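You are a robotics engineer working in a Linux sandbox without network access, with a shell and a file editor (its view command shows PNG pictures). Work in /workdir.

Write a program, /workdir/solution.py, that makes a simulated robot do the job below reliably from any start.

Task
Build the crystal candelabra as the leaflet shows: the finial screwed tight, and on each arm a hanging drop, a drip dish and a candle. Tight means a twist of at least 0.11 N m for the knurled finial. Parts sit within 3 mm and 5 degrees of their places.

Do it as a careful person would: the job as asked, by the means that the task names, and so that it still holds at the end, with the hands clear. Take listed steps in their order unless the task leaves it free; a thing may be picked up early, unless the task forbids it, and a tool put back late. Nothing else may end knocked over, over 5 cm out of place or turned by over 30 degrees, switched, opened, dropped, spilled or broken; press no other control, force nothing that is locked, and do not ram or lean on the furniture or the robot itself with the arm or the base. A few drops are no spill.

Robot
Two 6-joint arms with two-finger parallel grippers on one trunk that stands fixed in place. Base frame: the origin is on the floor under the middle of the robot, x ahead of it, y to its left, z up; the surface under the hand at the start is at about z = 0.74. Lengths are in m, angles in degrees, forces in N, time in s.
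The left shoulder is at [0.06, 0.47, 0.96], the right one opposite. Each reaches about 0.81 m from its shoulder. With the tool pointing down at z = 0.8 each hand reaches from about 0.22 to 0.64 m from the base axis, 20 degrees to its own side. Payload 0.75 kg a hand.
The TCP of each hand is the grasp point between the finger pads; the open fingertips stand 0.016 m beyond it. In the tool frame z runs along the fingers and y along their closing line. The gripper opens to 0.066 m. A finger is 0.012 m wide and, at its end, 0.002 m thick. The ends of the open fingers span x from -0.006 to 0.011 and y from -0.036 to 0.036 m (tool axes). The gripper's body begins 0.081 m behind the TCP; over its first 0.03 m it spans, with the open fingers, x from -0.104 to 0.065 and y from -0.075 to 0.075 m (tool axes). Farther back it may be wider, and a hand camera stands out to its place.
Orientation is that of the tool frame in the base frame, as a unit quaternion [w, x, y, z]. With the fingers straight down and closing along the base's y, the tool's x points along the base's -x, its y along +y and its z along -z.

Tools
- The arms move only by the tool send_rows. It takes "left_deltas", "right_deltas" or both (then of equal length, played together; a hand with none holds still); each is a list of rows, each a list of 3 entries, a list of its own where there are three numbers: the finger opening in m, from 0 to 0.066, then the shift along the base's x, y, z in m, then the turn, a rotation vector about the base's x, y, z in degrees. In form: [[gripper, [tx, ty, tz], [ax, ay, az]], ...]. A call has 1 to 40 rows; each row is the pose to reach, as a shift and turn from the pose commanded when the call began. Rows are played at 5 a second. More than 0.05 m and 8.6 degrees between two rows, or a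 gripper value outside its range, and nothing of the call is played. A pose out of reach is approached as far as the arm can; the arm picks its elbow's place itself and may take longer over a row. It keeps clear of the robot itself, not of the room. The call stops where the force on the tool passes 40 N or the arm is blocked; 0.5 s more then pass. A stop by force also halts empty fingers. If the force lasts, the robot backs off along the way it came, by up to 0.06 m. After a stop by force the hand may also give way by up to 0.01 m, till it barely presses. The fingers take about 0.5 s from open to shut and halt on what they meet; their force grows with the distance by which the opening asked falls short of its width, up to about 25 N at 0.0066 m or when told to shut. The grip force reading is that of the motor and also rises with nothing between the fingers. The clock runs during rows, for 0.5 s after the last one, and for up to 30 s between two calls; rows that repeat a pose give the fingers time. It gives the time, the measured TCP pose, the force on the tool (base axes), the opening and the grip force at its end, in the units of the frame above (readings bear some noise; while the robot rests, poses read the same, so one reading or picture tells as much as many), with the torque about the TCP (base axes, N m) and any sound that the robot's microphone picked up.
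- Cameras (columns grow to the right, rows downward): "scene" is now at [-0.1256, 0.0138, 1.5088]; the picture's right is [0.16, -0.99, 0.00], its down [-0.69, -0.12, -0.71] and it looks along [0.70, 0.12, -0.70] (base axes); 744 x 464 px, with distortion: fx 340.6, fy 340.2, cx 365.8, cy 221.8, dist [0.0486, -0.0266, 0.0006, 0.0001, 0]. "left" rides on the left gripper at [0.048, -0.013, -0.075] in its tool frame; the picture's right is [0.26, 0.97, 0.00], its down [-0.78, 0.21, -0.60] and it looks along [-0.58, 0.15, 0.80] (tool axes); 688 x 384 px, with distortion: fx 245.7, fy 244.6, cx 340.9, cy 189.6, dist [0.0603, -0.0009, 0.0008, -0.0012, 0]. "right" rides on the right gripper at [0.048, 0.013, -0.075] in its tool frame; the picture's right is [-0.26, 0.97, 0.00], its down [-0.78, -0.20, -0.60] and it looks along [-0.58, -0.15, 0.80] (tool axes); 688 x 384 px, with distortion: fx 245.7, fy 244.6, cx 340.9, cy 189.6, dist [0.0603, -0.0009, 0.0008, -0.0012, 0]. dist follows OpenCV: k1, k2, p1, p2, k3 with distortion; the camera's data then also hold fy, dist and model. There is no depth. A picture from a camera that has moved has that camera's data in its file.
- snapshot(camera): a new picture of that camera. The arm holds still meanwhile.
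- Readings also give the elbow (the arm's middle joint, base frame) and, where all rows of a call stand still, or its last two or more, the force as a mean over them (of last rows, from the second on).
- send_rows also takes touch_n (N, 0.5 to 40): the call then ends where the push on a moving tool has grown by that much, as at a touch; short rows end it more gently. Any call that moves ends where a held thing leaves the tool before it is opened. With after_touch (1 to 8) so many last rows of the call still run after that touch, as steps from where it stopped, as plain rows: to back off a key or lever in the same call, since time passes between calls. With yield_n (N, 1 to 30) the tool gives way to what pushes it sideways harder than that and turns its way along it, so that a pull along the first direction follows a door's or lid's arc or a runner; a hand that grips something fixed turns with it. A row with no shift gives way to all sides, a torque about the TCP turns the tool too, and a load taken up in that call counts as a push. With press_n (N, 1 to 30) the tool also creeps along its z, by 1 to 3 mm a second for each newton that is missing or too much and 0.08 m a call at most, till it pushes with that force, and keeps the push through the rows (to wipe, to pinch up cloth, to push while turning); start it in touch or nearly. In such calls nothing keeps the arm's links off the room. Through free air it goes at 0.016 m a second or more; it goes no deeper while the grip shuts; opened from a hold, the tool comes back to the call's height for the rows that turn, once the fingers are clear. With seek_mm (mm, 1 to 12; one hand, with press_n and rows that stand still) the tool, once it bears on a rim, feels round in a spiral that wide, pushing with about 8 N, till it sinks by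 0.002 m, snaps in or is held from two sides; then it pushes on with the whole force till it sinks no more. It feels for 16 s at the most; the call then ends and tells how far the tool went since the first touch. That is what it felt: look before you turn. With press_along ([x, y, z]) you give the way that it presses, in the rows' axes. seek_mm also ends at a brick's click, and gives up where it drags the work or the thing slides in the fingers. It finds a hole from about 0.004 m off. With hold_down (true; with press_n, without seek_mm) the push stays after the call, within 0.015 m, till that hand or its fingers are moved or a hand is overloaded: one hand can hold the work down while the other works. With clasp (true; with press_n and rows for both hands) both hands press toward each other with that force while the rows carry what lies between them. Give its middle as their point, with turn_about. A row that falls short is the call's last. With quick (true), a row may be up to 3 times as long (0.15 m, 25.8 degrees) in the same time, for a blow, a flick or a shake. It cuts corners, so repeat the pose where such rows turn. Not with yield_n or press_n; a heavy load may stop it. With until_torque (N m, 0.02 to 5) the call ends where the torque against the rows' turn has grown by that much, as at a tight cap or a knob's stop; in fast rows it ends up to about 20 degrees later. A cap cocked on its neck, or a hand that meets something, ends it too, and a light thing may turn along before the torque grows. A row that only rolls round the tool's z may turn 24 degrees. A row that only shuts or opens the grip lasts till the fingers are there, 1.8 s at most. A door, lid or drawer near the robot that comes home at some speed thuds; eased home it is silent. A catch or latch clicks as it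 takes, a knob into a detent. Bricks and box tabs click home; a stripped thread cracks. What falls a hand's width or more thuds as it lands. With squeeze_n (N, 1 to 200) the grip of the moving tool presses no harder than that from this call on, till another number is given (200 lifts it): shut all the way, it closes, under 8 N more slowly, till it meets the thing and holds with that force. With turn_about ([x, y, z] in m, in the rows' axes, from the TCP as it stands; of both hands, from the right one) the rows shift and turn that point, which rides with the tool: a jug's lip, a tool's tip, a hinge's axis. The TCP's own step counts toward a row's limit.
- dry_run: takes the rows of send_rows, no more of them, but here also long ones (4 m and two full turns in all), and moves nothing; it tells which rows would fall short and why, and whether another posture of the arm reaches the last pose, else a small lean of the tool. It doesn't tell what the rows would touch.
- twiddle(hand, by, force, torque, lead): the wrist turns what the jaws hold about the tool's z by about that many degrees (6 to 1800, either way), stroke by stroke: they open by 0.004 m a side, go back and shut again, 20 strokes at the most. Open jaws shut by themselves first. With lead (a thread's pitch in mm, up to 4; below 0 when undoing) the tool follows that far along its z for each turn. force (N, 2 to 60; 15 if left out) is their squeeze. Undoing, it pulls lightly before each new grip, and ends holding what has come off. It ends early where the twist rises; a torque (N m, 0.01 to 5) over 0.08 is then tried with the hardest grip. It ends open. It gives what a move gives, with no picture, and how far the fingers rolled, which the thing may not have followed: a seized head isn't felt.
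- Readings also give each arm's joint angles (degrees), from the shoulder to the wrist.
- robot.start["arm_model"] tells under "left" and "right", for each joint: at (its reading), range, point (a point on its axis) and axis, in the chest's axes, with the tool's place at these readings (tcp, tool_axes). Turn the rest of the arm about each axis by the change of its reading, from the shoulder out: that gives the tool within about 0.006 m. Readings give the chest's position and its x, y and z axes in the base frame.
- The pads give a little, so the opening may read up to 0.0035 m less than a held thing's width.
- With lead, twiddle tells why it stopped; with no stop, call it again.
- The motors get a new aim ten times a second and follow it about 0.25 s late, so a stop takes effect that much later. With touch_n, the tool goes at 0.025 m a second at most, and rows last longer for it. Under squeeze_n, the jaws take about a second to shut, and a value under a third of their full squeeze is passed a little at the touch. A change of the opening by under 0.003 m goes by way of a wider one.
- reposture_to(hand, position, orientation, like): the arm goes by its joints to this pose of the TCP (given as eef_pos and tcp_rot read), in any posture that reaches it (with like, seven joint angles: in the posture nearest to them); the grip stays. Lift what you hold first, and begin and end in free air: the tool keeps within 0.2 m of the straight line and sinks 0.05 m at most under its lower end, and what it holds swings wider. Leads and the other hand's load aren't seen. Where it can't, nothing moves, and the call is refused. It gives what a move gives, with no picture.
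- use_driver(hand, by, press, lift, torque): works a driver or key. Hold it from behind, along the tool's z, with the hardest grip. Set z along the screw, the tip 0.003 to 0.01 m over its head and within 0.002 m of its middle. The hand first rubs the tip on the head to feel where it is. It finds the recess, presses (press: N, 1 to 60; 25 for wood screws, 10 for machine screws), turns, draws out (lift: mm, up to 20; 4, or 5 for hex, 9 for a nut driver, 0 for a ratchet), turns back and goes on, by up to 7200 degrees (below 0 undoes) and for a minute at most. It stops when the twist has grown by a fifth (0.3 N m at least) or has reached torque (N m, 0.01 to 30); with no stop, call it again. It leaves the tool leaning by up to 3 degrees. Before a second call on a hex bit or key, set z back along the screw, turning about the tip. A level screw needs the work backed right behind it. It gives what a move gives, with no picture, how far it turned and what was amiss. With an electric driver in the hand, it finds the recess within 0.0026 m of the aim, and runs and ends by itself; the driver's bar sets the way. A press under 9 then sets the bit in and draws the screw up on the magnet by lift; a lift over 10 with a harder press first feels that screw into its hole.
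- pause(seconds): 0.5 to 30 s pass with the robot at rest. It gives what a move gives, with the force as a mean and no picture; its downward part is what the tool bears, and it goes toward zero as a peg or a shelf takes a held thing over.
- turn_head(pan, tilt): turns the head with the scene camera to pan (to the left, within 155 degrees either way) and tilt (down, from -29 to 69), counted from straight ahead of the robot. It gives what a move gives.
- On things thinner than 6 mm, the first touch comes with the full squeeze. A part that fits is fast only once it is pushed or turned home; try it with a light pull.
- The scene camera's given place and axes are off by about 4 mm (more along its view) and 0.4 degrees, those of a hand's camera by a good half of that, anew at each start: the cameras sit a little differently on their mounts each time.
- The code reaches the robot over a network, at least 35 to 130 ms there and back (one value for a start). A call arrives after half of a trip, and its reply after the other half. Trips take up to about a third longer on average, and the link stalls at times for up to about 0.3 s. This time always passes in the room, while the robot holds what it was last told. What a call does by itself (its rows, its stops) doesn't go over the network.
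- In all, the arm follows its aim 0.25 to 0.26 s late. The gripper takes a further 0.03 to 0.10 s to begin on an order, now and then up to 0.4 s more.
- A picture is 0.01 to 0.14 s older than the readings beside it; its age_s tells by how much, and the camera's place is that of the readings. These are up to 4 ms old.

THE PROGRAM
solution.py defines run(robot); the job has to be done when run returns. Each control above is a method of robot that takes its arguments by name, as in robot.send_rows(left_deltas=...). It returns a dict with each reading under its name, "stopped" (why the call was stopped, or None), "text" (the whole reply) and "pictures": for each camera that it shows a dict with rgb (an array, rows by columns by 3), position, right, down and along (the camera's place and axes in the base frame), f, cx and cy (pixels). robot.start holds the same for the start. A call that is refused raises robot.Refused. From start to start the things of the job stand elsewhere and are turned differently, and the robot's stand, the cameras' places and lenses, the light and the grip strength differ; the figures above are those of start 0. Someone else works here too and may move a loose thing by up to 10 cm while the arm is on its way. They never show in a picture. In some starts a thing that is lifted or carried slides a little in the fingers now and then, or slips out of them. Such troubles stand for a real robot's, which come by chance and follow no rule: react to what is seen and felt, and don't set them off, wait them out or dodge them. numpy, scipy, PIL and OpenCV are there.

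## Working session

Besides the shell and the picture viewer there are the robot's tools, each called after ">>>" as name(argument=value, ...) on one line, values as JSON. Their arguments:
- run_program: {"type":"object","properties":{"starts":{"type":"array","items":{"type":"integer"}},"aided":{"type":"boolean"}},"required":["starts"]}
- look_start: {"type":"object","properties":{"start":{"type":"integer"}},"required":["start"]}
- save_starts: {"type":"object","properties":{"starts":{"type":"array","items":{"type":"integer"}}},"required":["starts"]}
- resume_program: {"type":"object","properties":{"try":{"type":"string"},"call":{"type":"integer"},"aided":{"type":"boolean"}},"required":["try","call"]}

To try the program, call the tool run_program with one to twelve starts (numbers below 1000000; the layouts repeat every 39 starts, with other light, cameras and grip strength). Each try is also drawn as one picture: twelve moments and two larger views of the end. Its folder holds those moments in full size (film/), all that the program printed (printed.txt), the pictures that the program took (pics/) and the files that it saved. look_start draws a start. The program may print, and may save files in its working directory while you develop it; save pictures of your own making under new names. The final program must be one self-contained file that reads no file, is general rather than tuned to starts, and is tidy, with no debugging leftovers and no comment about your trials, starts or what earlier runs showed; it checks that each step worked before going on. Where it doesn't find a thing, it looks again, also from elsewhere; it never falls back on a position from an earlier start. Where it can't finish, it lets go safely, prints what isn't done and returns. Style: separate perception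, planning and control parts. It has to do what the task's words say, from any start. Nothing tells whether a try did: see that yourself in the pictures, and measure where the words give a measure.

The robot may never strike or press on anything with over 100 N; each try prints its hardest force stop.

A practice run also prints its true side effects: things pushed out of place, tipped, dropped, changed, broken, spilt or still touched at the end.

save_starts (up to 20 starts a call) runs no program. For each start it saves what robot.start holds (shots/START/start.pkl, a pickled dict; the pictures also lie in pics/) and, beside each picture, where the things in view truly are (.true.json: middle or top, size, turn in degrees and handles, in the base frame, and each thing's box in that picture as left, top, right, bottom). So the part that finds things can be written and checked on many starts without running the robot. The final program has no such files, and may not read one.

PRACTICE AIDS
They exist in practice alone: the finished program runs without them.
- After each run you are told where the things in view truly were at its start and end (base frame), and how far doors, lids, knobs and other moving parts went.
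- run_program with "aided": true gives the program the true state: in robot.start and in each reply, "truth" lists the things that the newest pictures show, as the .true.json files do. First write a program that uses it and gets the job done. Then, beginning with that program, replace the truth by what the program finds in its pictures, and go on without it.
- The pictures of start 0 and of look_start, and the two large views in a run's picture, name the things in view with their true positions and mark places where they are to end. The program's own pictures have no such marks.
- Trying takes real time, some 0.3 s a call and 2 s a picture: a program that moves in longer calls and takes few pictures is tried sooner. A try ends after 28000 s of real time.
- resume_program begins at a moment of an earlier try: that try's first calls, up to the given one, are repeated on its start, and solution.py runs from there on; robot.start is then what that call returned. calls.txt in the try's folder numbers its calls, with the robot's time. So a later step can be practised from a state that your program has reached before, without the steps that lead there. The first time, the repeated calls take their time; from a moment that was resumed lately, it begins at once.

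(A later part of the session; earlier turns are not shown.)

>>> run_program(starts=[87,81,98,95,79,83,85,86,88,93,96,99], aided=true)

```text
start 87: the program ran to its end; ended at 1911 s after 791 calls; force stops 0; side effects: none; picture: runs/024_start87/film.png
truly, at the start (base frame, m): candelabra stand middle [0.507, 0.104, 0.857], turned -102.0 degrees; scroll arm middle [0.355, 0.326, 0.793], turned 115.0 degrees; crystal drop middle [0.325, -0.166, 0.794], turned -90.0 degrees; pink drip dish middle [0.306, 0.034, 0.747], turned 179.0 degrees; cream candle middle [0.535, -0.166, 0.815], turned -90.0 degrees; scroll arm middle [0.437, 0.33, 0.804], turned -90.0 degrees; crystal drop middle [0.326, -0.246, 0.794], turned -90.0 degrees; pink drip dish middle [0.567, -0.057, 0.747], turned -118.0 degrees; cream candle middle [0.535, -0.246, 0.815], turned -90.0 degrees; scroll arm middle [0.57, 0.342, 0.77], turned -123.0 degrees; crystal drop middle [0.326, -0.326, 0.794], turned -90.0 degrees; pink drip dish middle [0.448, -0.424, 0.747], turned -124.0 degrees; cream candle middle [0.535, -0.326, 0.815], turned -90.0 degrees; pink glass column middle [0.436, 0.544, 0.756], turned 10.0 degrees; knurled finial middle [0.513, 0.538, 0.765], turned -170.0 degrees; candle board middle [0.435, -0.246, 0.764], turned -90.0 degrees
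truly, at the end (base frame, m): candelabra stand middle [0.381, -0.006, 0.857], turned -95.0 degrees; scroll arm middle [0.343, 0.078, 0.875], turned 115.0 degrees; crystal drop middle [0.294, -0.128, 0.846], turned 123.0 degrees; pink drip dish middle [0.336, 0.092, 0.896], turned -157.0 degrees; cream candle middle [0.318, -0.097, 0.953], turned -144.0 degrees; scroll arm middle [0.474, -0.015, 0.875], turned -5.0 degrees; crystal drop middle [0.317, 0.131, 0.846], turned -40.0 degrees; pink drip dish middle [0.489, -0.017, 0.896], turned -141.0 degrees; cream candle middle [0.492, -0.017, 0.953], turned -116.0 degrees; scroll arm middle [0.328, -0.082, 0.875], turned -125.0 degrees; pink drip dish middle [0.319, -0.094, 0.896], turned 79.0 degrees; cream candle middle [0.335, 0.093, 0.953], turned -81.0 degrees; pink glass column middle [0.382, -0.006, 0.91], turned 25.0 degrees; knurled finial middle [0.381, -0.006, 0.988], turned 149.0 degrees; arm board middle [0.437, 0.367, 0.764], turned -90.0 degrees; chutney middle [0.36, -0.77, 0.771], turned -103.0 degrees
ok

start 81: the program ran to its end; ended at 2558 s after 1040 calls; force stops 0; side effects: none; picture: runs/024_start81/film.png
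truly, at the start (base frame, m): candelabra stand middle [0.451, 0.193, 0.857], turned -11.0 degrees; scroll arm middle [0.355, 0.431, 0.804], turned -87.0 degrees; crystal drop middle [0.319, -0.092, 0.794], turned -94.0 degrees; pink drip dish middle [0.552, -0.323, 0.754], turned 5.0 degrees; cream candle middle [0.529, -0.105, 0.815], turned -94.0 degrees; scroll arm middle [0.455, 0.436, 0.804], turned -87.0 degrees; crystal drop middle [0.315, -0.172, 0.794], turned -94.0 degrees; pink drip dish middle [0.352, 0.016, 0.747], turned -40.0 degrees; cream candle middle [0.524, -0.185, 0.815], turned -94.0 degrees; scroll arm middle [0.561, 0.575, 0.768], turned -126.0 degrees; crystal drop middle [0.309, -0.251, 0.794], turned -94.0 degrees; pink drip dish middle [0.435, -0.143, 0.761], turned -96.0 degrees; cream candle middle [0.518, -0.264, 0.815], turned -94.0 degrees; pink glass column middle [0.638, 0.418, 0.792], turned 139.0 degrees; knurled finial middle [0.415, 0.623, 0.753], turned 172.0 degrees; candle board middle [0.424, -0.178, 0.764], turned -94.0 degrees
truly, at the end (base frame, m): candelabra stand middle [0.451, 0.193, 0.857], turned -11.0 degrees; scroll arm middle [0.468, 0.284, 0.875], turned 79.0 degrees; crystal drop middle [0.479, 0.34, 0.847], turned 19.0 degrees; pink drip dish middle [0.533, 0.123, 0.896], turned -63.0 degrees; cream candle middle [0.346, 0.157, 0.953], turned 9.0 degrees; scroll arm middle [0.363, 0.163, 0.875], turned -161.0 degrees; crystal drop middle [0.307, 0.143, 0.846], turned -179.0 degrees; pink drip dish middle [0.47, 0.299, 0.896], turned 118.0 degrees; cream candle middle [0.472, 0.301, 0.953], turned 156.0 degrees; scroll arm middle [0.521, 0.133, 0.875], turned -41.0 degrees; crystal drop middle [0.565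, 0.094, 0.846], turned 155.0 degrees; pink drip dish middle [0.349, 0.157, 0.896], turned -11.0 degrees; cream candle middle [0.534, 0.121, 0.953], turned -71.0 degrees; pink glass column middle [0.451, 0.194, 0.91], turned -128.0 degrees; knurled finial middle [0.451, 0.193, 0.988], turned 171.0 degrees; chutney middle [0.36, -0.67, 0.771], turned -103.0 degrees
ok

start 98: the program ran to its end; ended at 1828 s after 779 calls; force stops 0; side effects: none; picture: runs/024_start98/film.png
truly, at the start (base frame, m): candelabra stand middle [0.46, -0.031, 0.857], turned -89.0 degrees; scroll arm middle [0.344, 0.297, 0.804], turned -86.0 degrees; crystal drop middle [0.324, -0.176, 0.794], turned -90.0 degrees; pink drip dish middle [0.422, -0.438, 0.747], turned 107.0 degrees; cream candle middle [0.535, -0.175, 0.815], turned -90.0 degrees; scroll arm middle [0.412, 0.397, 0.77], turned 73.0 degrees; crystal drop middle [0.326, -0.256, 0.794], turned -90.0 degrees; pink drip dish middle [0.307, 0.039, 0.747], turned 173.0 degrees; cream candle middle [0.535, -0.255, 0.815], turned -90.0 degrees; scroll arm middle [0.543, 0.31, 0.804], turned -86.0 degrees; crystal drop middle [0.326, -0.336, 0.794], turned -90.0 degrees; pink drip dish middle [0.39, -0.333, 0.761], turned -11.0 degrees; cream candle middle [0.535, -0.335, 0.815], turned -90.0 degrees; pink glass column middle [0.38, 0.565, 0.792], turned 52.0 degrees; knurled finial middle [0.644, 0.308, 0.753], turned 93.0 degrees; candle board middle [0.435, -0.255, 0.764], turned -90.0 degrees
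truly, at the end (base frame, m): candelabra stand middle [0.375, 0.103, 0.857], turned -88.0 degrees; scroll arm middle [0.325, 0.181, 0.876], turned 122.0 degrees; crystal drop middle [0.304, -0.03, 0.846], turned -132.0 degrees; pink drip dish middle [0.483, 0.106, 0.896], turned -39.0 degrees; cream candle middle [0.323, 0.005, 0.953], turned 33.0 degrees; scroll arm middle [0.467, 0.106, 0.876], turned 2.0 degrees; crystal drop middle [0.294, 0.23, 0.847], turned 54.0 degrees; pink drip dish middle [0.316, 0.195, 0.896], turned 158.0 degrees; cream candle middle [0.315, 0.195, 0.953], turned 10.0 degrees; scroll arm middle [0.332, 0.021, 0.875], turned -118.0 degrees; pink drip dish middle [0.324, 0.007, 0.896], turned -136.0 degrees; cream candle middle [0.484, 0.105, 0.953], turned -50.0 degrees; pink glass column middle [0.374, 0.104, 0.91], turned 25.0 degrees; knurled finial middle [0.375, 0.103, 0.988], turned 22.0 degrees; arm board middle [0.441, 0.341, 0.764], turned -86.0 degrees; chutney middle [0.36, -0.77, 0.771], turned -103.0 degrees
ok

start 95: the program ran to its end; ended at 1719 s after 724 calls; force stops 0; side effects: none; picture: runs/024_start95/film.png
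truly, at the start (base frame, m): candelabra stand middle [0.483, 0.116, 0.857], turned 118.0 degrees; scroll arm middle [0.346, 0.417, 0.804], turned -82.0 degrees; crystal drop middle [0.319, -0.136, 0.794], turned -91.0 degrees; pink drip dish middle [0.309, 0.181, 0.747], turned -18.0 degrees; cream candle middle [0.53, -0.141, 0.815], turned -91.0 degrees; scroll arm middle [0.457, 0.381, 0.768], turned 72.0 degrees; crystal drop middle [0.318, -0.216, 0.794], turned -91.0 degrees; pink drip dish middle [0.34, -0.062, 0.747], turned -96.0 degrees; cream candle middle [0.528, -0.221, 0.815], turned -91.0 degrees; scroll arm middle [0.544, 0.444, 0.804], turned -82.0 degrees; crystal drop middle [0.316, -0.296, 0.794], turned -91.0 degrees; pink drip dish middle [0.431, -0.251, 0.761], turned 10.0 degrees; cream candle middle [0.525, -0.301, 0.815], turned -91.0 degrees; pink glass column middle [0.534, 0.554, 0.806], turned 159.0 degrees; knurled finial middle [0.595, 0.472, 0.779], turned -89.0 degrees; candle board middle [0.428, -0.218, 0.764], turned -91.0 degrees
truly, at the end (base frame, m): candelabra stand middle [0.379, 0.082, 0.857], turned 120.0 degrees; scroll arm middle [0.299, 0.036, 0.875], turned -150.0 degrees; crystal drop middle [0.249, 0.007, 0.846], turned -115.0 degrees; pink drip dish middle [0.379, 0.189, 0.896], turned -113.0 degrees; cream candle middle [0.283, 0.027, 0.953], turned 37.0 degrees; scroll arm middle [0.459, 0.035, 0.875], turned -30.0 degrees; crystal drop middle [0.508, 0.006, 0.846], turned -114.0 degrees; pink drip dish middle [0.286, 0.029, 0.896], turned -21.0 degrees; cream candle middle [0.474, 0.026, 0.953], turned -2.0 degrees; scroll arm middle [0.38, 0.175, 0.875], turned 90.0 degrees; crystal drop middle [0.38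, 0.231, 0.847], turned 24.0 degrees; pink drip dish middle [0.473, 0.028, 0.896], turned 178.0 degrees; cream candle middle [0.38, 0.193, 0.953], turned -5.0 degrees; pink glass column middle [0.379, 0.083, 0.91], turned 107.0 degrees; knurled finial middle [0.379, 0.082, 0.988], turned -25.0 degrees; arm board middle [0.44, 0.467, 0.764], turned -82.0 degrees
ok

start 79: the program ran to its end; ended at 2262 s after 942 calls; force stops 0; side effects: none; picture: runs/024_start79/film.png
truly, at the start (base frame, m): candelabra stand middle [0.493, 0.16, 0.857], turned 178.0 degrees; scroll arm middle [0.338, 0.338, 0.804], turned -90.0 degrees; crystal drop middle [0.315, -0.157, 0.794], turned -92.0 degrees; pink drip dish middle [0.614, -0.349, 0.747], turned -38.0 degrees; cream candle middle [0.525, -0.164, 0.815], turned -92.0 degrees; scroll arm middle [0.414, 0.31, 0.77], turned -55.0 degrees; crystal drop middle [0.313, -0.237, 0.794], turned -92.0 degrees; pink drip dish middle [0.421, -0.437, 0.747], turned -48.0 degrees; cream candle middle [0.522, -0.244, 0.815], turned -92.0 degrees; scroll arm middle [0.538, 0.34, 0.804], turned -90.0 degrees; crystal drop middle [0.31, -0.317, 0.794], turned -92.0 degrees; pink drip dish middle [0.306, -0.392, 0.747], turned 156.0 degrees; cream candle middle [0.519, -0.324, 0.815], turned -92.0 degrees; pink glass column middle [0.651, 0.364, 0.756], turned -84.0 degrees; knurled finial middle [0.471, 0.533, 0.765], turned 104.0 degrees; candle board middle [0.422, -0.241, 0.764], turned -92.0 degrees
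truly, at the end (base frame, m): candelabra stand middle [0.493, 0.16, 0.857], turned 178.0 degrees; scroll arm middle [0.575, 0.203, 0.875], turned 28.0 degrees; crystal drop middle [0.488, 0.01, 0.846], turned 9.0 degrees; pink drip dish middle [0.588, 0.211, 0.896], turned -19.0 degrees; cream candle middle [0.488, 0.05, 0.953], turned -46.0 degrees; scroll arm middle [0.414, 0.209, 0.875], turned 148.0 degrees; crystal drop middle [0.366, 0.239, 0.847], turned -141.0 degrees; pink drip dish middle [0.4, 0.217, 0.896], turned -168.0 degrees; cream candle middle [0.59, 0.212, 0.953], turned 128.0 degrees; scroll arm middle [0.489, 0.068, 0.875], turned -92.0 degrees; crystal drop middle [0.625, 0.23, 0.846], turned -177.0 degrees; pink drip dish middle [0.489, 0.053, 0.896], turned 114.0 degrees; cream candle middle [0.399, 0.218, 0.953], turned -4.0 degrees; pink glass column middle [0.493, 0.161, 0.91], turned -33.0 degrees; knurled finial middle [0.493, 0.16, 0.988], turned 28.0 degrees; arm board middle [0.437, 0.376, 0.764], turned -90.0 degrees
ok

start 83: the program ran to its end; ended at 1600 s after 685 calls; force stops 0; side effects: none; picture: runs/024_start83/film.png
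truly, at the start (base frame, m): candelabra stand middle [0.387, 0.091, 0.857], turned 87.0 degrees; scroll arm middle [0.341, 0.346, 0.804], turned -94.0 degrees; crystal drop middle [0.32, -0.16, 0.794], turned -94.0 degrees; pink drip dish middle [0.387, -0.139, 0.761], turned 110.0 degrees; cream candle middle [0.53, -0.175, 0.815], turned -94.0 degrees; scroll arm middle [0.441, 0.34, 0.804], turned -94.0 degrees; crystal drop middle [0.315, -0.24, 0.794], turned -94.0 degrees; pink drip dish middle [0.459, -0.267, 0.761], turned 146.0 degrees; cream candle middle [0.524, -0.255, 0.815], turned -94.0 degrees; scroll arm middle [0.533, 0.443, 0.791], turned 79.0 degrees; crystal drop middle [0.309, -0.319, 0.794], turned -94.0 degrees; pink drip dish middle [0.415, -0.393, 0.751], turned 89.0 degrees; cream candle middle [0.517, -0.335, 0.815], turned -94.0 degrees; pink glass column middle [0.602, 0.198, 0.792], turned 129.0 degrees; knurled finial middle [0.62, 0.353, 0.765], turned 116.0 degrees; candle board middle [0.424, -0.247, 0.764], turned -94.0 degrees
truly, at the end (base frame, m): candelabra stand middle [0.386, 0.091, 0.857], turned 87.0 degrees; scroll arm middle [0.429, 0.009, 0.875], turned -63.0 degrees; crystal drop middle [0.454, -0.042, 0.846], turned 31.0 degrees; pink drip dish middle [0.28, 0.096, 0.896], turned -179.0 degrees; cream candle middle [0.436, -0.007, 0.953], turned -60.0 degrees; scroll arm middle [0.294, 0.096, 0.876], turned 177.0 degrees; crystal drop middle [0.237, 0.098, 0.847], turned 177.0 degrees; pink drip dish middle [0.444, 0.183, 0.896], turned -167.0 degrees; cream candle middle [0.276, 0.096, 0.953], turned 46.0 degrees; scroll arm middle [0.436, 0.17, 0.875], turned 57.0 degrees; crystal drop middle [0.466,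 0.218, 0.846], turned -171.0 degrees; pink drip dish middle [0.437, -0.005, 0.896], turned -127.0 degrees; cream candle middle [0.445, 0.185, 0.953], turned 155.0 degrees; pink glass column middle [0.386, 0.092, 0.91], turned 72.0 degrees; knurled finial middle [0.386, 0.091, 0.988], turned 22.0 degrees; arm board middle [0.443, 0.377, 0.764], turned -94.0 degrees
ok

start 85: the program ran to its end; ended at 1631 s after 677 calls; force stops 0; side effects: none; picture: runs/024_start85/film.png
truly, at the start (base frame, m): candelabra stand middle [0.385, 0.06, 0.857], turned -92.0 degrees; scroll arm middle [0.405, 0.6, 0.768], turned -127.0 degrees; crystal drop middle [0.346, -0.077, 0.794], turned -90.0 degrees; pink drip dish middle [0.586, 0.114, 0.747], turned -47.0 degrees; cream candle middle [0.557, -0.076, 0.815], turned -90.0 degrees; scroll arm middle [0.427, 0.484, 0.804], turned -104.0 degrees; crystal drop middle [0.347, -0.157, 0.794], turned -90.0 degrees; pink drip dish middle [0.49, -0.186, 0.761], turned -114.0 degrees; cream candle middle [0.557, -0.156, 0.815], turned -90.0 degrees; scroll arm middle [0.533, 0.481, 0.8], turned -103.0 degrees; crystal drop middle [0.348, -0.237, 0.794], turned -90.0 degrees; pink drip dish middle [0.55, -0.33, 0.747], turned 163.0 degrees; cream candle middle [0.557, -0.236, 0.815], turned -90.0 degrees; pink glass column middle [0.325, 0.296, 0.792], turned -135.0 degrees; knurled finial middle [0.588, 0.596, 0.779], turned 106.0 degrees; arm board middle [0.436, 0.52, 0.764], turned -104.0 degrees
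truly, at the end (base frame, m): candelabra stand middle [0.385, 0.06, 0.857], turned -92.0 degrees; scroll arm middle [0.336, -0.019, 0.875], turned -122.0 degrees; crystal drop middle [0.313, 0.191, 0.846], turned -170.0 degrees; pink drip dish middle [0.333, 0.155, 0.896], turned -75.0 degrees; cream candle middle [0.495, 0.054, 0.953], turned -105.0 degrees; scroll arm middle [0.477, 0.056, 0.876], turned -2.0 degrees; crystal drop middle [0.306, -0.067, 0.846], turned -57.0 degrees; pink drip dish middle [0.328, -0.032, 0.896], turned -53.0 degrees; cream candle middle [0.332, 0.156, 0.953], turned -130.0 degrees; scroll arm middle [0.341, 0.141, 0.875], turned 118.0 degrees; pink drip dish middle [0.492, 0.055, 0.896], turned -106.0 degrees; cream candle middle [0.327, -0.033, 0.953], turned -146.0 degrees; pink glass column middle [0.385, 0.06, 0.91], turned -1.0 degrees; knurled finial middle [0.385, 0.06, 0.988], turned 172.0 degrees; chutney middle [0.36, -0.67, 0.771], turned -103.0 degrees; arm board middle [0.436, 0.52, 0.764], turned -104.0 degrees
ok

start 86: the program ran to its end; ended at 1983 s after 870 calls; force stops 0; side effects: none; picture: runs/024_start86/film.png
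truly, at the start (base frame, m): candelabra stand middle [0.494, -0.009, 0.857], turned -72.0 degrees; scroll arm middle [0.397, 0.335, 0.804], turned -90.0 degrees; crystal drop middle [0.372, -0.204, 0.794], turned -94.0 degrees; pink drip dish middle [0.513, -0.168, 0.759], turned -143.0 degrees; cream candle middle [0.582, -0.219, 0.815], turned -94.0 degrees; scroll arm middle [0.464, 0.309, 0.77], turned -49.0 degrees; crystal drop middle [0.367, -0.284, 0.794], turned -94.0 degrees; pink drip dish middle [0.482, -0.387, 0.761], turned 96.0 degrees; cream candle middle [0.576, -0.299, 0.815], turned -94.0 degrees; scroll arm middle [0.669, 0.418, 0.76], turned 107.0 degrees; crystal drop middle [0.362, -0.364, 0.794], turned -94.0 degrees; pink drip dish middle [0.491, -0.489, 0.747], turned -8.0 degrees; cream candle middle [0.57, -0.379, 0.815], turned -94.0 degrees; pink glass column middle [0.344, 0.157, 0.792], turned 76.0 degrees; knurled finial middle [0.468, 0.426, 0.779], turned 96.0 degrees; candle board middle [0.477, -0.292, 0.764], turned -94.0 degrees
truly, at the end (base frame, m): candelabra stand middle [0.397, 0.109, 0.857], turned -72.0 degrees; scroll arm middle [0.485, 0.138, 0.875], turned 18.0 degrees; crystal drop middle [0.367, -0.038, 0.846], turned 147.0 degrees; pink drip dish middle [0.375, 0.002, 0.896], turned -95.0 degrees; cream candle middle [0.375, 0.0, 0.953], turned -34.0 degrees; scroll arm middle [0.328, 0.17, 0.876], turned 139.0 degrees; crystal drop middle [0.285, 0.207, 0.847], turned -17.0 degrees; pink drip dish middle [0.316, 0.179, 0.896], turned 62.0 degrees; cream candle middle [0.314, 0.181, 0.953], turned 9.0 degrees; scroll arm middle [0.378, 0.018, 0.875], turned -102.0 degrees; crystal drop middle [0.54,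 0.156, 0.846], turned -104.0 degrees; pink drip dish middle [0.5, 0.143, 0.896], turned -144.0 degrees; cream candle middle [0.501, 0.143, 0.953], turned 56.0 degrees; pink glass column middle [0.397, 0.108, 0.91], turned -21.0 degrees; knurled finial middle [0.397, 0.109, 0.988], turned 97.0 degrees; arm board middle [0.497, 0.372, 0.764], turned -90.0 degrees
ok

start 88: the program ran to its end; ended at 1715 s after 728 calls; force stops 0; side effects: none; picture: runs/024_start88/film.png
truly, at the start (base frame, m): candelabra stand middle [0.39, 0.085, 0.857], turned -169.0 degrees; scroll arm middle [0.345, 0.301, 0.804], turned -85.0 degrees; crystal drop middle [0.324, -0.175, 0.794], turned -90.0 degrees; pink drip dish middle [0.372, -0.076, 0.747], turned -103.0 degrees; cream candle middle [0.535, -0.175, 0.815], turned -90.0 degrees; scroll arm middle [0.463, 0.402, 0.769], turned 111.0 degrees; crystal drop middle [0.326, -0.255, 0.794], turned -90.0 degrees; pink drip dish middle [0.409, -0.422, 0.747], turned -41.0 degrees; cream candle middle [0.535, -0.255, 0.815], turned -90.0 degrees; scroll arm middle [0.544, 0.317, 0.804], turned -85.0 degrees; crystal drop middle [0.326, -0.335, 0.794], turned -90.0 degrees; pink drip dish middle [0.45, -0.317, 0.761], turned 73.0 degrees; cream candle middle [0.535, -0.335, 0.815], turned -90.0 degrees; pink glass column middle [0.448, 0.549, 0.792], turned 159.0 degrees; knurled finial middle [0.323, 0.499, 0.753], turned 177.0 degrees; candle board middle [0.435, -0.255, 0.764], turned -90.0 degrees
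truly, at the end (base frame, m): candelabra stand middle [0.39, 0.085, 0.857], turned -169.0 degrees; scroll arm middle [0.408, -0.006, 0.875], turned -79.0 degrees; crystal drop middle [0.42, -0.062, 0.846], turned -104.0 degrees; pink drip dish middle [0.472, 0.156, 0.896], turned 176.0 degrees; cream candle middle [0.411, -0.024, 0.953], turned -43.0 degrees; scroll arm middle [0.46, 0.146, 0.875], turned 41.0 degrees; crystal drop middle [0.248, 0.132, 0.846], turned -37.0 degrees; pink drip dish middle [0.41, -0.022, 0.896], turned -27.0 degrees; cream candle middle [0.285, 0.119, 0.953], turned 27.0 degrees; scroll arm middle [0.302, 0.114, 0.875], turned 161.0 degrees; crystal drop middle [0.502, 0.184, 0.847], turned -140.0 degrees; pink drip dish middle [0.288, 0.119, 0.896], turned 150.0 degrees; cream candle middle [0.472, 0.158, 0.953], turned 119.0 degrees; pink glass column middle [0.39, 0.085, 0.91], turned 104.0 degrees; knurled finial middle [0.39, 0.085, 0.988], turned 26.0 degrees; arm board middle [0.442, 0.346, 0.764], turned -85.0 degrees
ok

start 93: the program ran to its end; ended at 3723 s after 1400 calls; force stops 0; side effects: none; picture: runs/024_start93/film.png
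truly, at the start (base frame, m): candelabra stand middle [0.384, 0.122, 0.857], turned -11.0 degrees; scroll arm middle [0.367, 0.429, 0.768], turned -121.0 degrees; crystal drop middle [0.334, -0.167, 0.794], turned -90.0 degrees; pink drip dish middle [0.643, -0.281, 0.747], turned 159.0 degrees; cream candle middle [0.545, -0.166, 0.815], turned -90.0 degrees; scroll arm middle [0.415, 0.325, 0.804], turned -91.0 degrees; crystal drop middle [0.335, -0.247, 0.794], turned -90.0 degrees; pink drip dish middle [0.474, -0.076, 0.747], turned 82.0 degrees; cream candle middle [0.545, -0.246, 0.815], turned -90.0 degrees; scroll arm middle [0.512, 0.333, 0.776], turned -120.0 degrees; crystal drop middle [0.335, -0.327, 0.794], turned -90.0 degrees; pink drip dish middle [0.37, -0.405, 0.747], turned 112.0 degrees; cream candle middle [0.545, -0.326, 0.815], turned -90.0 degrees; pink glass column middle [0.524, 0.463, 0.806], turned 123.0 degrees; knurled finial middle [0.454, 0.527, 0.765], turned -118.0 degrees; candle board middle [0.445, -0.246, 0.764], turned -90.0 degrees
truly, at the end (base frame, m): candelabra stand middle [0.385, 0.122, 0.857], turned -11.0 degrees; scroll arm middle [0.297, 0.092, 0.875], turned -161.0 degrees; crystal drop middle [0.243, 0.074, 0.846], turned -175.0 degrees; pink drip dish middle [0.407, 0.228, 0.896], turned -34.0 degrees; cream candle middle [0.28, 0.086, 0.953], turned 47.0 degrees; scroll arm middle [0.454, 0.06, 0.875], turned -41.0 degrees; crystal drop middle [0.497, 0.023, 0.846], turned 40.0 degrees; pink drip dish middle [0.465, 0.05, 0.896], turned 178.0 degrees; cream candle middle [0.467, 0.048, 0.953], turned 5.0 degrees; scroll arm middle [0.403, 0.212, 0.876], turned 79.0 degrees; crystal drop middle [0.413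, 0.268, 0.847], turned 112.0 degrees; pink drip dish middle [0.283, 0.086, 0.896], turned -58.0 degrees; cream candle middle [0.526, 0.337, 0.784], turned 28.0 degrees; pink glass column middle [0.384, 0.122, 0.91], turned -66.0 degrees; knurled finial middle [0.385, 0.122, 0.988], turned 129.0 degrees; candle board middle [0.445, -0.246, 0.764], turned -90.0 degrees
TimeoutError('budget')

start 96: the program ran to its end; ended at 1857 s after 791 calls; force stops 0; side effects: none; picture: runs/024_start96/film.png
truly, at the start (base frame, m): candelabra stand middle [0.414, -0.077, 0.857], turned -5.0 degrees; scroll arm middle [0.394, 0.321, 0.793], turned 111.0 degrees; crystal drop middle [0.382, -0.256, 0.794], turned -84.0 degrees; pink drip dish middle [0.459, 0.057, 0.747], turned 176.0 degrees; cream candle middle [0.591, -0.234, 0.815], turned -84.0 degrees; scroll arm middle [0.484, 0.3, 0.804], turned -94.0 degrees; crystal drop middle [0.391, -0.335, 0.794], turned -84.0 degrees; pink drip dish middle [0.459, -0.24, 0.761], turned -154.0 degrees; cream candle middle [0.599, -0.314, 0.815], turned -84.0 degrees; scroll arm middle [0.584, 0.293, 0.804], turned -94.0 degrees; crystal drop middle [0.399, -0.415, 0.794], turned -84.0 degrees; pink drip dish middle [0.461, -0.334, 0.761], turned 122.0 degrees; cream candle middle [0.607, -0.393, 0.815], turned -84.0 degrees; pink glass column middle [0.416, 0.151, 0.792], turned -138.0 degrees; knurled finial middle [0.495, 0.115, 0.765], turned -177.0 degrees; candle board middle [0.5, -0.324, 0.764], turned -84.0 degrees
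truly, at the end (base frame, m): candelabra stand middle [0.415, -0.079, 0.857], turned 7.0 degrees; scroll arm middle [0.403, 0.013, 0.876], turned 97.0 degrees; crystal drop middle [0.555, -0.139, 0.846], turned -83.0 degrees; pink drip dish middle [0.401, 0.028, 0.896], turned 168.0 degrees; cream candle middle [0.327, -0.144, 0.953], turned -56.0 degrees; scroll arm middle [0.5, -0.116, 0.875], turned -23.0 degrees; crystal drop middle [0.295, -0.17, 0.847], turned 51.0 degrees; pink drip dish middle [0.515, -0.122, 0.896], turned -150.0 degrees; cream candle middle [0.4, 0.03, 0.953], turned -122.0 degrees; scroll arm middle [0.341, -0.134, 0.875], turned -143.0 degrees; crystal drop middle [0.396, 0.07, 0.847], turned 51.0 degrees; pink drip dish middle [0.329, -0.144, 0.896], turned -52.0 degrees; cream candle middle [0.516, -0.123, 0.953], turned -71.0 degrees; pink glass column middle [0.416, -0.079, 0.91], turned 122.0 degrees; knurled finial middle [0.415, -0.079, 0.988], turned -138.0 degrees; arm board middle [0.487, 0.337, 0.764], turned -94.0 degrees
ok

start 99: the program ran to its end; ended at 1702 s after 704 calls; force stops 0; side effects: none; picture: runs/024_start99/film.png
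truly, at the start (base frame, m): candelabra stand middle [0.394, 0.028, 0.857], turned 66.0 degrees; scroll arm middle [0.351, 0.342, 0.804], turned -86.0 degrees; crystal drop middle [0.323, -0.169, 0.794], turned -88.0 degrees; pink drip dish middle [0.413, -0.22, 0.761], turned -18.0 degrees; cream candle middle [0.534, -0.162, 0.815], turned -88.0 degrees; scroll arm middle [0.45, 0.35, 0.804], turned -86.0 degrees; crystal drop middle [0.327, -0.249, 0.794], turned -88.0 degrees; pink drip dish middle [0.569, -0.09, 0.747], turned 112.0 degrees; cream candle middle [0.536, -0.242, 0.815], turned -88.0 degrees; scroll arm middle [0.56, 0.367, 0.776], turned -48.0 degrees; crystal drop middle [0.329, -0.329, 0.794], turned -88.0 degrees; pink drip dish middle [0.384, -0.425, 0.747], turned 95.0 degrees; cream candle middle [0.538, -0.322, 0.815], turned -88.0 degrees; pink glass column middle [0.348, 0.182, 0.792], turned -173.0 degrees; knurled finial middle [0.644, 0.46, 0.753], turned -82.0 degrees; candle board middle [0.436, -0.245, 0.764], turned -88.0 degrees
truly, at the end (base frame, m): candelabra stand middle [0.37, 0.071, 0.857], turned 65.0 degrees; scroll arm middle [0.446, 0.124, 0.876], turned 35.0 degrees; crystal drop middle [0.382, -0.08, 0.846], turned 140.0 degrees; pink drip dish middle [0.273, 0.116, 0.896], turned -5.0 degrees; cream candle middle [0.46, 0.134, 0.953], turned 22.0 degrees; scroll arm middle [0.286, 0.11, 0.876], turned 155.0 degrees; crystal drop middle [0.235, 0.134, 0.847], turned -28.0 degrees; pink drip dish middle [0.458, 0.132, 0.896], turned -150.0 degrees; cream candle middle [0.379, -0.04, 0.953], turned -40.0 degrees; scroll arm middle [0.378, -0.022, 0.875], turned -85.0 degrees; crystal drop middle [0.493, 0.156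, 0.847], turned 71.0 degrees; pink drip dish middle [0.379, -0.038, 0.896], turned -50.0 degrees; cream candle middle [0.27, 0.117, 0.953], turned 32.0 degrees; pink glass column middle [0.37, 0.071, 0.91], turned 172.0 degrees; knurled finial middle [0.37, 0.071, 0.988], turned -99.0 degrees; arm board middle [0.448, 0.387, 0.764], turned -86.0 degrees
ok
```

```bash
cd /workdir && export OMP_NUM_THREADS=1 OPENBLAS_NUM_THREADS=1 && grep SETBACK runs/024_start*/log.txt | cut -c1-220; python dev/fin.py 024
```

```text
runs/024_start79/log.txt:[125] SETBACK the fingers missed the finial
runs/024_start79/log.txt:[140] SETBACK the finial has come off
runs/024_start79/log.txt:[542] SETBACK the right arm cannot reach along the line
runs/024_start79/log.txt:[553] SETBACK the dish does not lie as expected
runs/024_start79/log.txt:[599] SETBACK the dish does not find its opening
runs/024_start79/log.txt:[611] SETBACK the fingers missed the dish
runs/024_start79/log.txt:[623] SETBACK the fingers missed the dish
runs/024_start79/log.txt:[636] SETBACK the fingers missed the dish
runs/024_start79/log.txt:[648] SETBACK the fingers missed the dish
runs/024_start79/log.txt:[660] SETBACK the fingers missed the dish
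runs/024_start79/log.txt:[855] SETBACK the right arm cannot reach along the line
runs/024_start81/log.txt:[371] SETBACK the arm sticks on its way in
runs/024_start81/log.txt:[590] SETBACK the drop is not where it seemed to be
runs/024_start81/log.txt:[605] SETBACK the drop is not where it seemed to be
runs/024_start81/log.txt:[980] SETBACK the fingers missed the drop
runs/024_start81/log.txt:[1001] SETBACK the fingers missed the drop
runs/024_start86/log.txt:[609] SETBACK the dish is no longer where it was
runs/024_start86/log.txt:[630] SETBACK the dish is no longer where it was
runs/024_start87/log.txt:[575] SETBACK the dish is no longer where it was
runs/024_start88/log.txt:[280] SETBACK the fingers missed the arm
runs/024_start88/log.txt:[294] SETBACK the fingers missed the arm
runs/024_start93/log.txt:[118] SETBACK the finial does not find its opening
runs/024_start93/log.txt:[351] SETBACK the right arm cannot reach along the line
runs/024_start93/log.txt:[795] SETBACK the candle does not find its opening
runs/024_start93/log.txt:[838] SETBACK the candle does not find its opening
runs/024_start93/log.txt:[884] SETBACK the candle does not find its opening
runs/024_start93/log.txt:[903] SETBACK the candle sticks on its way in
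runs/024_start93/log.txt:[920] SETBACK the candle is not where it seemed to be
runs/024_start93/log.txt:[1053] SETBACK no loose candle was in sight
runs/024_start93/log.txt:[1113] SETBACK no loose candle was in sight
runs/024_start93/log.txt:[1176] SETBACK no loose candle was in sight
runs/024_start93/log.txt:[1243] SETBACK no loose candle was in sight
runs/024_start93/log.txt:[1308] SETBACK no loose candle was in sight
runs/024_start93/log.txt:[1379] SETBACK no loose candle was in sight
runs/024_start95/log.txt:[97] SETBACK the left arm stopped: stopped in row 12 (left hand): the held thing left the tool; the commanded pose is now the measured one
runs/024_start95/log.txt:[97] SETBACK the finial has left the fingers
runs/024_start95/log.txt:[247] SETBACK the left arm stopped: stopped in row 9 (left hand): the held thing left the tool; the commanded pose is now the measured one
runs/024_start95/log.txt:[247] SETBACK the arm has left the fingers
runs/024_start95/log.txt:[335] SETBACK the left arm stopped: stopped in row 9 (left hand): the held thing left the tool; the commanded pose is now the measured one
runs/024_start95/log.txt:[335] SETBACK the arm has left the fingers
runs/024_start96/log.txt:[599] SETBACK the fingers missed the stand
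runs/024_start96/log.txt:[610] SETBACK the fingers missed the stand
runs/024_start99/log.txt:[473] SETBACK the dish is no longer where it was
024_start79  colu ([1,-1,-1],0) fini ([0,0,-8],0)  arm ([1,0,-3],2,0) ([1,-1,-3],2,0) ([1,-1,-3],2,0) drop ([-1,0,-5],2) ([0,0,-6],2) ([-1,0,-6],2) dish ([3,1,-3],2) ([1,0,-3],2) ([2,0,-3],2) cand ([4,1,-4],2) ([4,-1,-4],2) ([4,0,-4],2)
024_start81  colu ([-1,1,-1],0) fini ([0,0,-8],0)  arm ([1,1,-3],2,0) ([1,1,-3],2,0) ([1,0,-3],2,0) drop ([1,0,-6],2) ([-1,1,-5],2) ([2,0,-6],2) dish ([2,1,-3],2) ([1,2,-3],2) ([2,1,-3],2) cand ([4,0,-4],2) ([4,0,-4],2) ([5,0,-4],2)
024_start83  colu ([1,1,-1],0) fini ([0,0,-8],0)  arm ([2,1,-3],2,0) ([1,0,-2],2,0) ([1,1,-3],2,0) drop ([0,2,-6],2) ([-1,1,-5],2) ([-1,0,-6],2) dish ([3,1,-3],2) ([0,1,-3],2) ([2,2,-3],2) cand ([5,2,-4],2) ([4,1,-4],2) ([4,0,-4],2)
024_start85  colu ([0,0,-1],0) fini ([0,0,-8],0)  arm ([1,0,-3],2,0) ([1,-1,-2],3,0) ([1,1,-3],2,0) drop ([-1,0,-6],2) ([-1,0,-5],3) ([-1,2,-6],2) dish ([2,0,-3],2) ([1,-1,-3],3) ([2,1,-3],2) cand ([3,0,-4],2) ([4,-2,-4],3) ([3,2,-4],2)
024_start86  colu ([1,0,-1],0) fini ([0,0,-8],0)  arm ([1,0,-3],2,0) ([1,0,-3],2,0) ([1,1,-2],2,1) drop ([0,1,-6],2) ([0,1,-6],2) ([-1,2,-5],2) dish ([3,1,-3],2) ([2,1,-3],2) ([1,2,-3],2) cand ([5,1,-4],2) ([3,0,-4],2) ([4,2,-4],2)
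024_start87  colu ([-1,1,-1],0) fini ([0,0,-8],0)  arm ([1,0,-3],2,0) ([2,-1,-3],2,0) ([1,-1,-3],2,0) drop ([0,-1,-6],2) ([-1,-1,-6],2) ([1,0,-6],2) dish ([1,0,-3],2) ([2,-2,-3],2) ([2,-1,-3],2) cand ([4,1,-4],2) ([5,-1,-4],2) ([3,0,-4],2)
024_start88  colu ([0,0,-1],0) fini ([0,0,-8],0)  arm ([1,1,-3],2,0) ([1,0,-3],2,0) ([1,0,-3],2,0) drop ([-1,2,-6],2) ([0,1,-6],2) ([-1,1,-5],2) dish ([1,1,-3],2) ([3,-1,-3],2) ([2,0,-3],2) cand ([4,2,-4],2) ([5,0,-4],2) ([4,1,-4],2)
024_start93  colu ([-1,-1,-1],0) fini ([0,0,-8],0)  arm ([1,-2,-3],2,0) ([0,0,-2],2,0) ([1,0,-3],2,0) drop ([-1,-1,-6],2) ([-2,0,-5],2) ([0,-1,-6],2) dish ([1,-2,-3],2) ([2,-1,-3],2) ([2,1,-3],2) cand ([4,-2,-4],2) ([-6,4,9],23) ([5,0,-4],2)
024_start95  colu ([1,0,-1],0) fini ([0,0,-8],0)  arm ([1,-1,-3],2,0) ([1,0,-3],2,0) ([1,-1,-3],2,0) drop ([-1,-1,-5],2) ([0,0,-6],2) ([0,-1,-6],2) dish ([1,0,-3],2) ([1,-1,-3],2) ([2,0,-3],2) cand ([5,-1,-4],2) ([4,0,-4],2) ([4,-1,-4],2)
024_start96  colu ([1,0,-1],0) fini ([0,0,-8],0)  arm ([1,-1,-3],2,0) ([1,1,-2],2,0) ([1,-1,-3],2,0) drop ([2,-1,-6],2) ([0,1,-5],2) ([0,0,-5],2) dish ([3,-1,-3],2) ([2,1,-3],2) ([2,0,-3],2) cand ([4,-1,-4],2) ([4,2,-4],2) ([3,-1,-4],2)
024_start98  colu ([0,-1,-1],0) fini ([0,0,-8],0)  arm ([1,1,-3],2,0) ([0,0,-2],2,0) ([1,1,-2],2,0) drop ([1,0,-6],2) ([-1,1,-5],2) ([0,1,-5],2) dish ([3,0,-3],2) ([2,-1,-3],2) ([3,1,-3],2) cand ([5,0,-4],2) ([3,-2,-4],2) ([4,2,-4],2)
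024_start99  colu ([0,0,-1],0) fini ([0,0,-8],0)  arm ([1,0,-2],2,0) ([1,0,-2],2,0) ([2,0,-3],2,0) drop ([-1,-1,-5],2) ([-1,0,-5],2) ([1,-1,-6],2) dish ([1,-1,-3],2) ([1,0,-3],2) ([3,-1,-3],2) cand ([4,0,-4],2) ([4,1,-4],2) ([5,-1,-4],2)
```

```bash
cd /workdir; wc -l src/*.py
```

```text
    19 src/00_head.py
   165 src/10_geometry.py
   380 src/20_models.py
   312 src/30_pictures.py
   329 src/32_world.py
   257 src/40_finding.py
   678 src/50_planning.py
   161 src/60_control.py
   517 src/70_skills.py
   194 src/80_job.py
  3012 total
```

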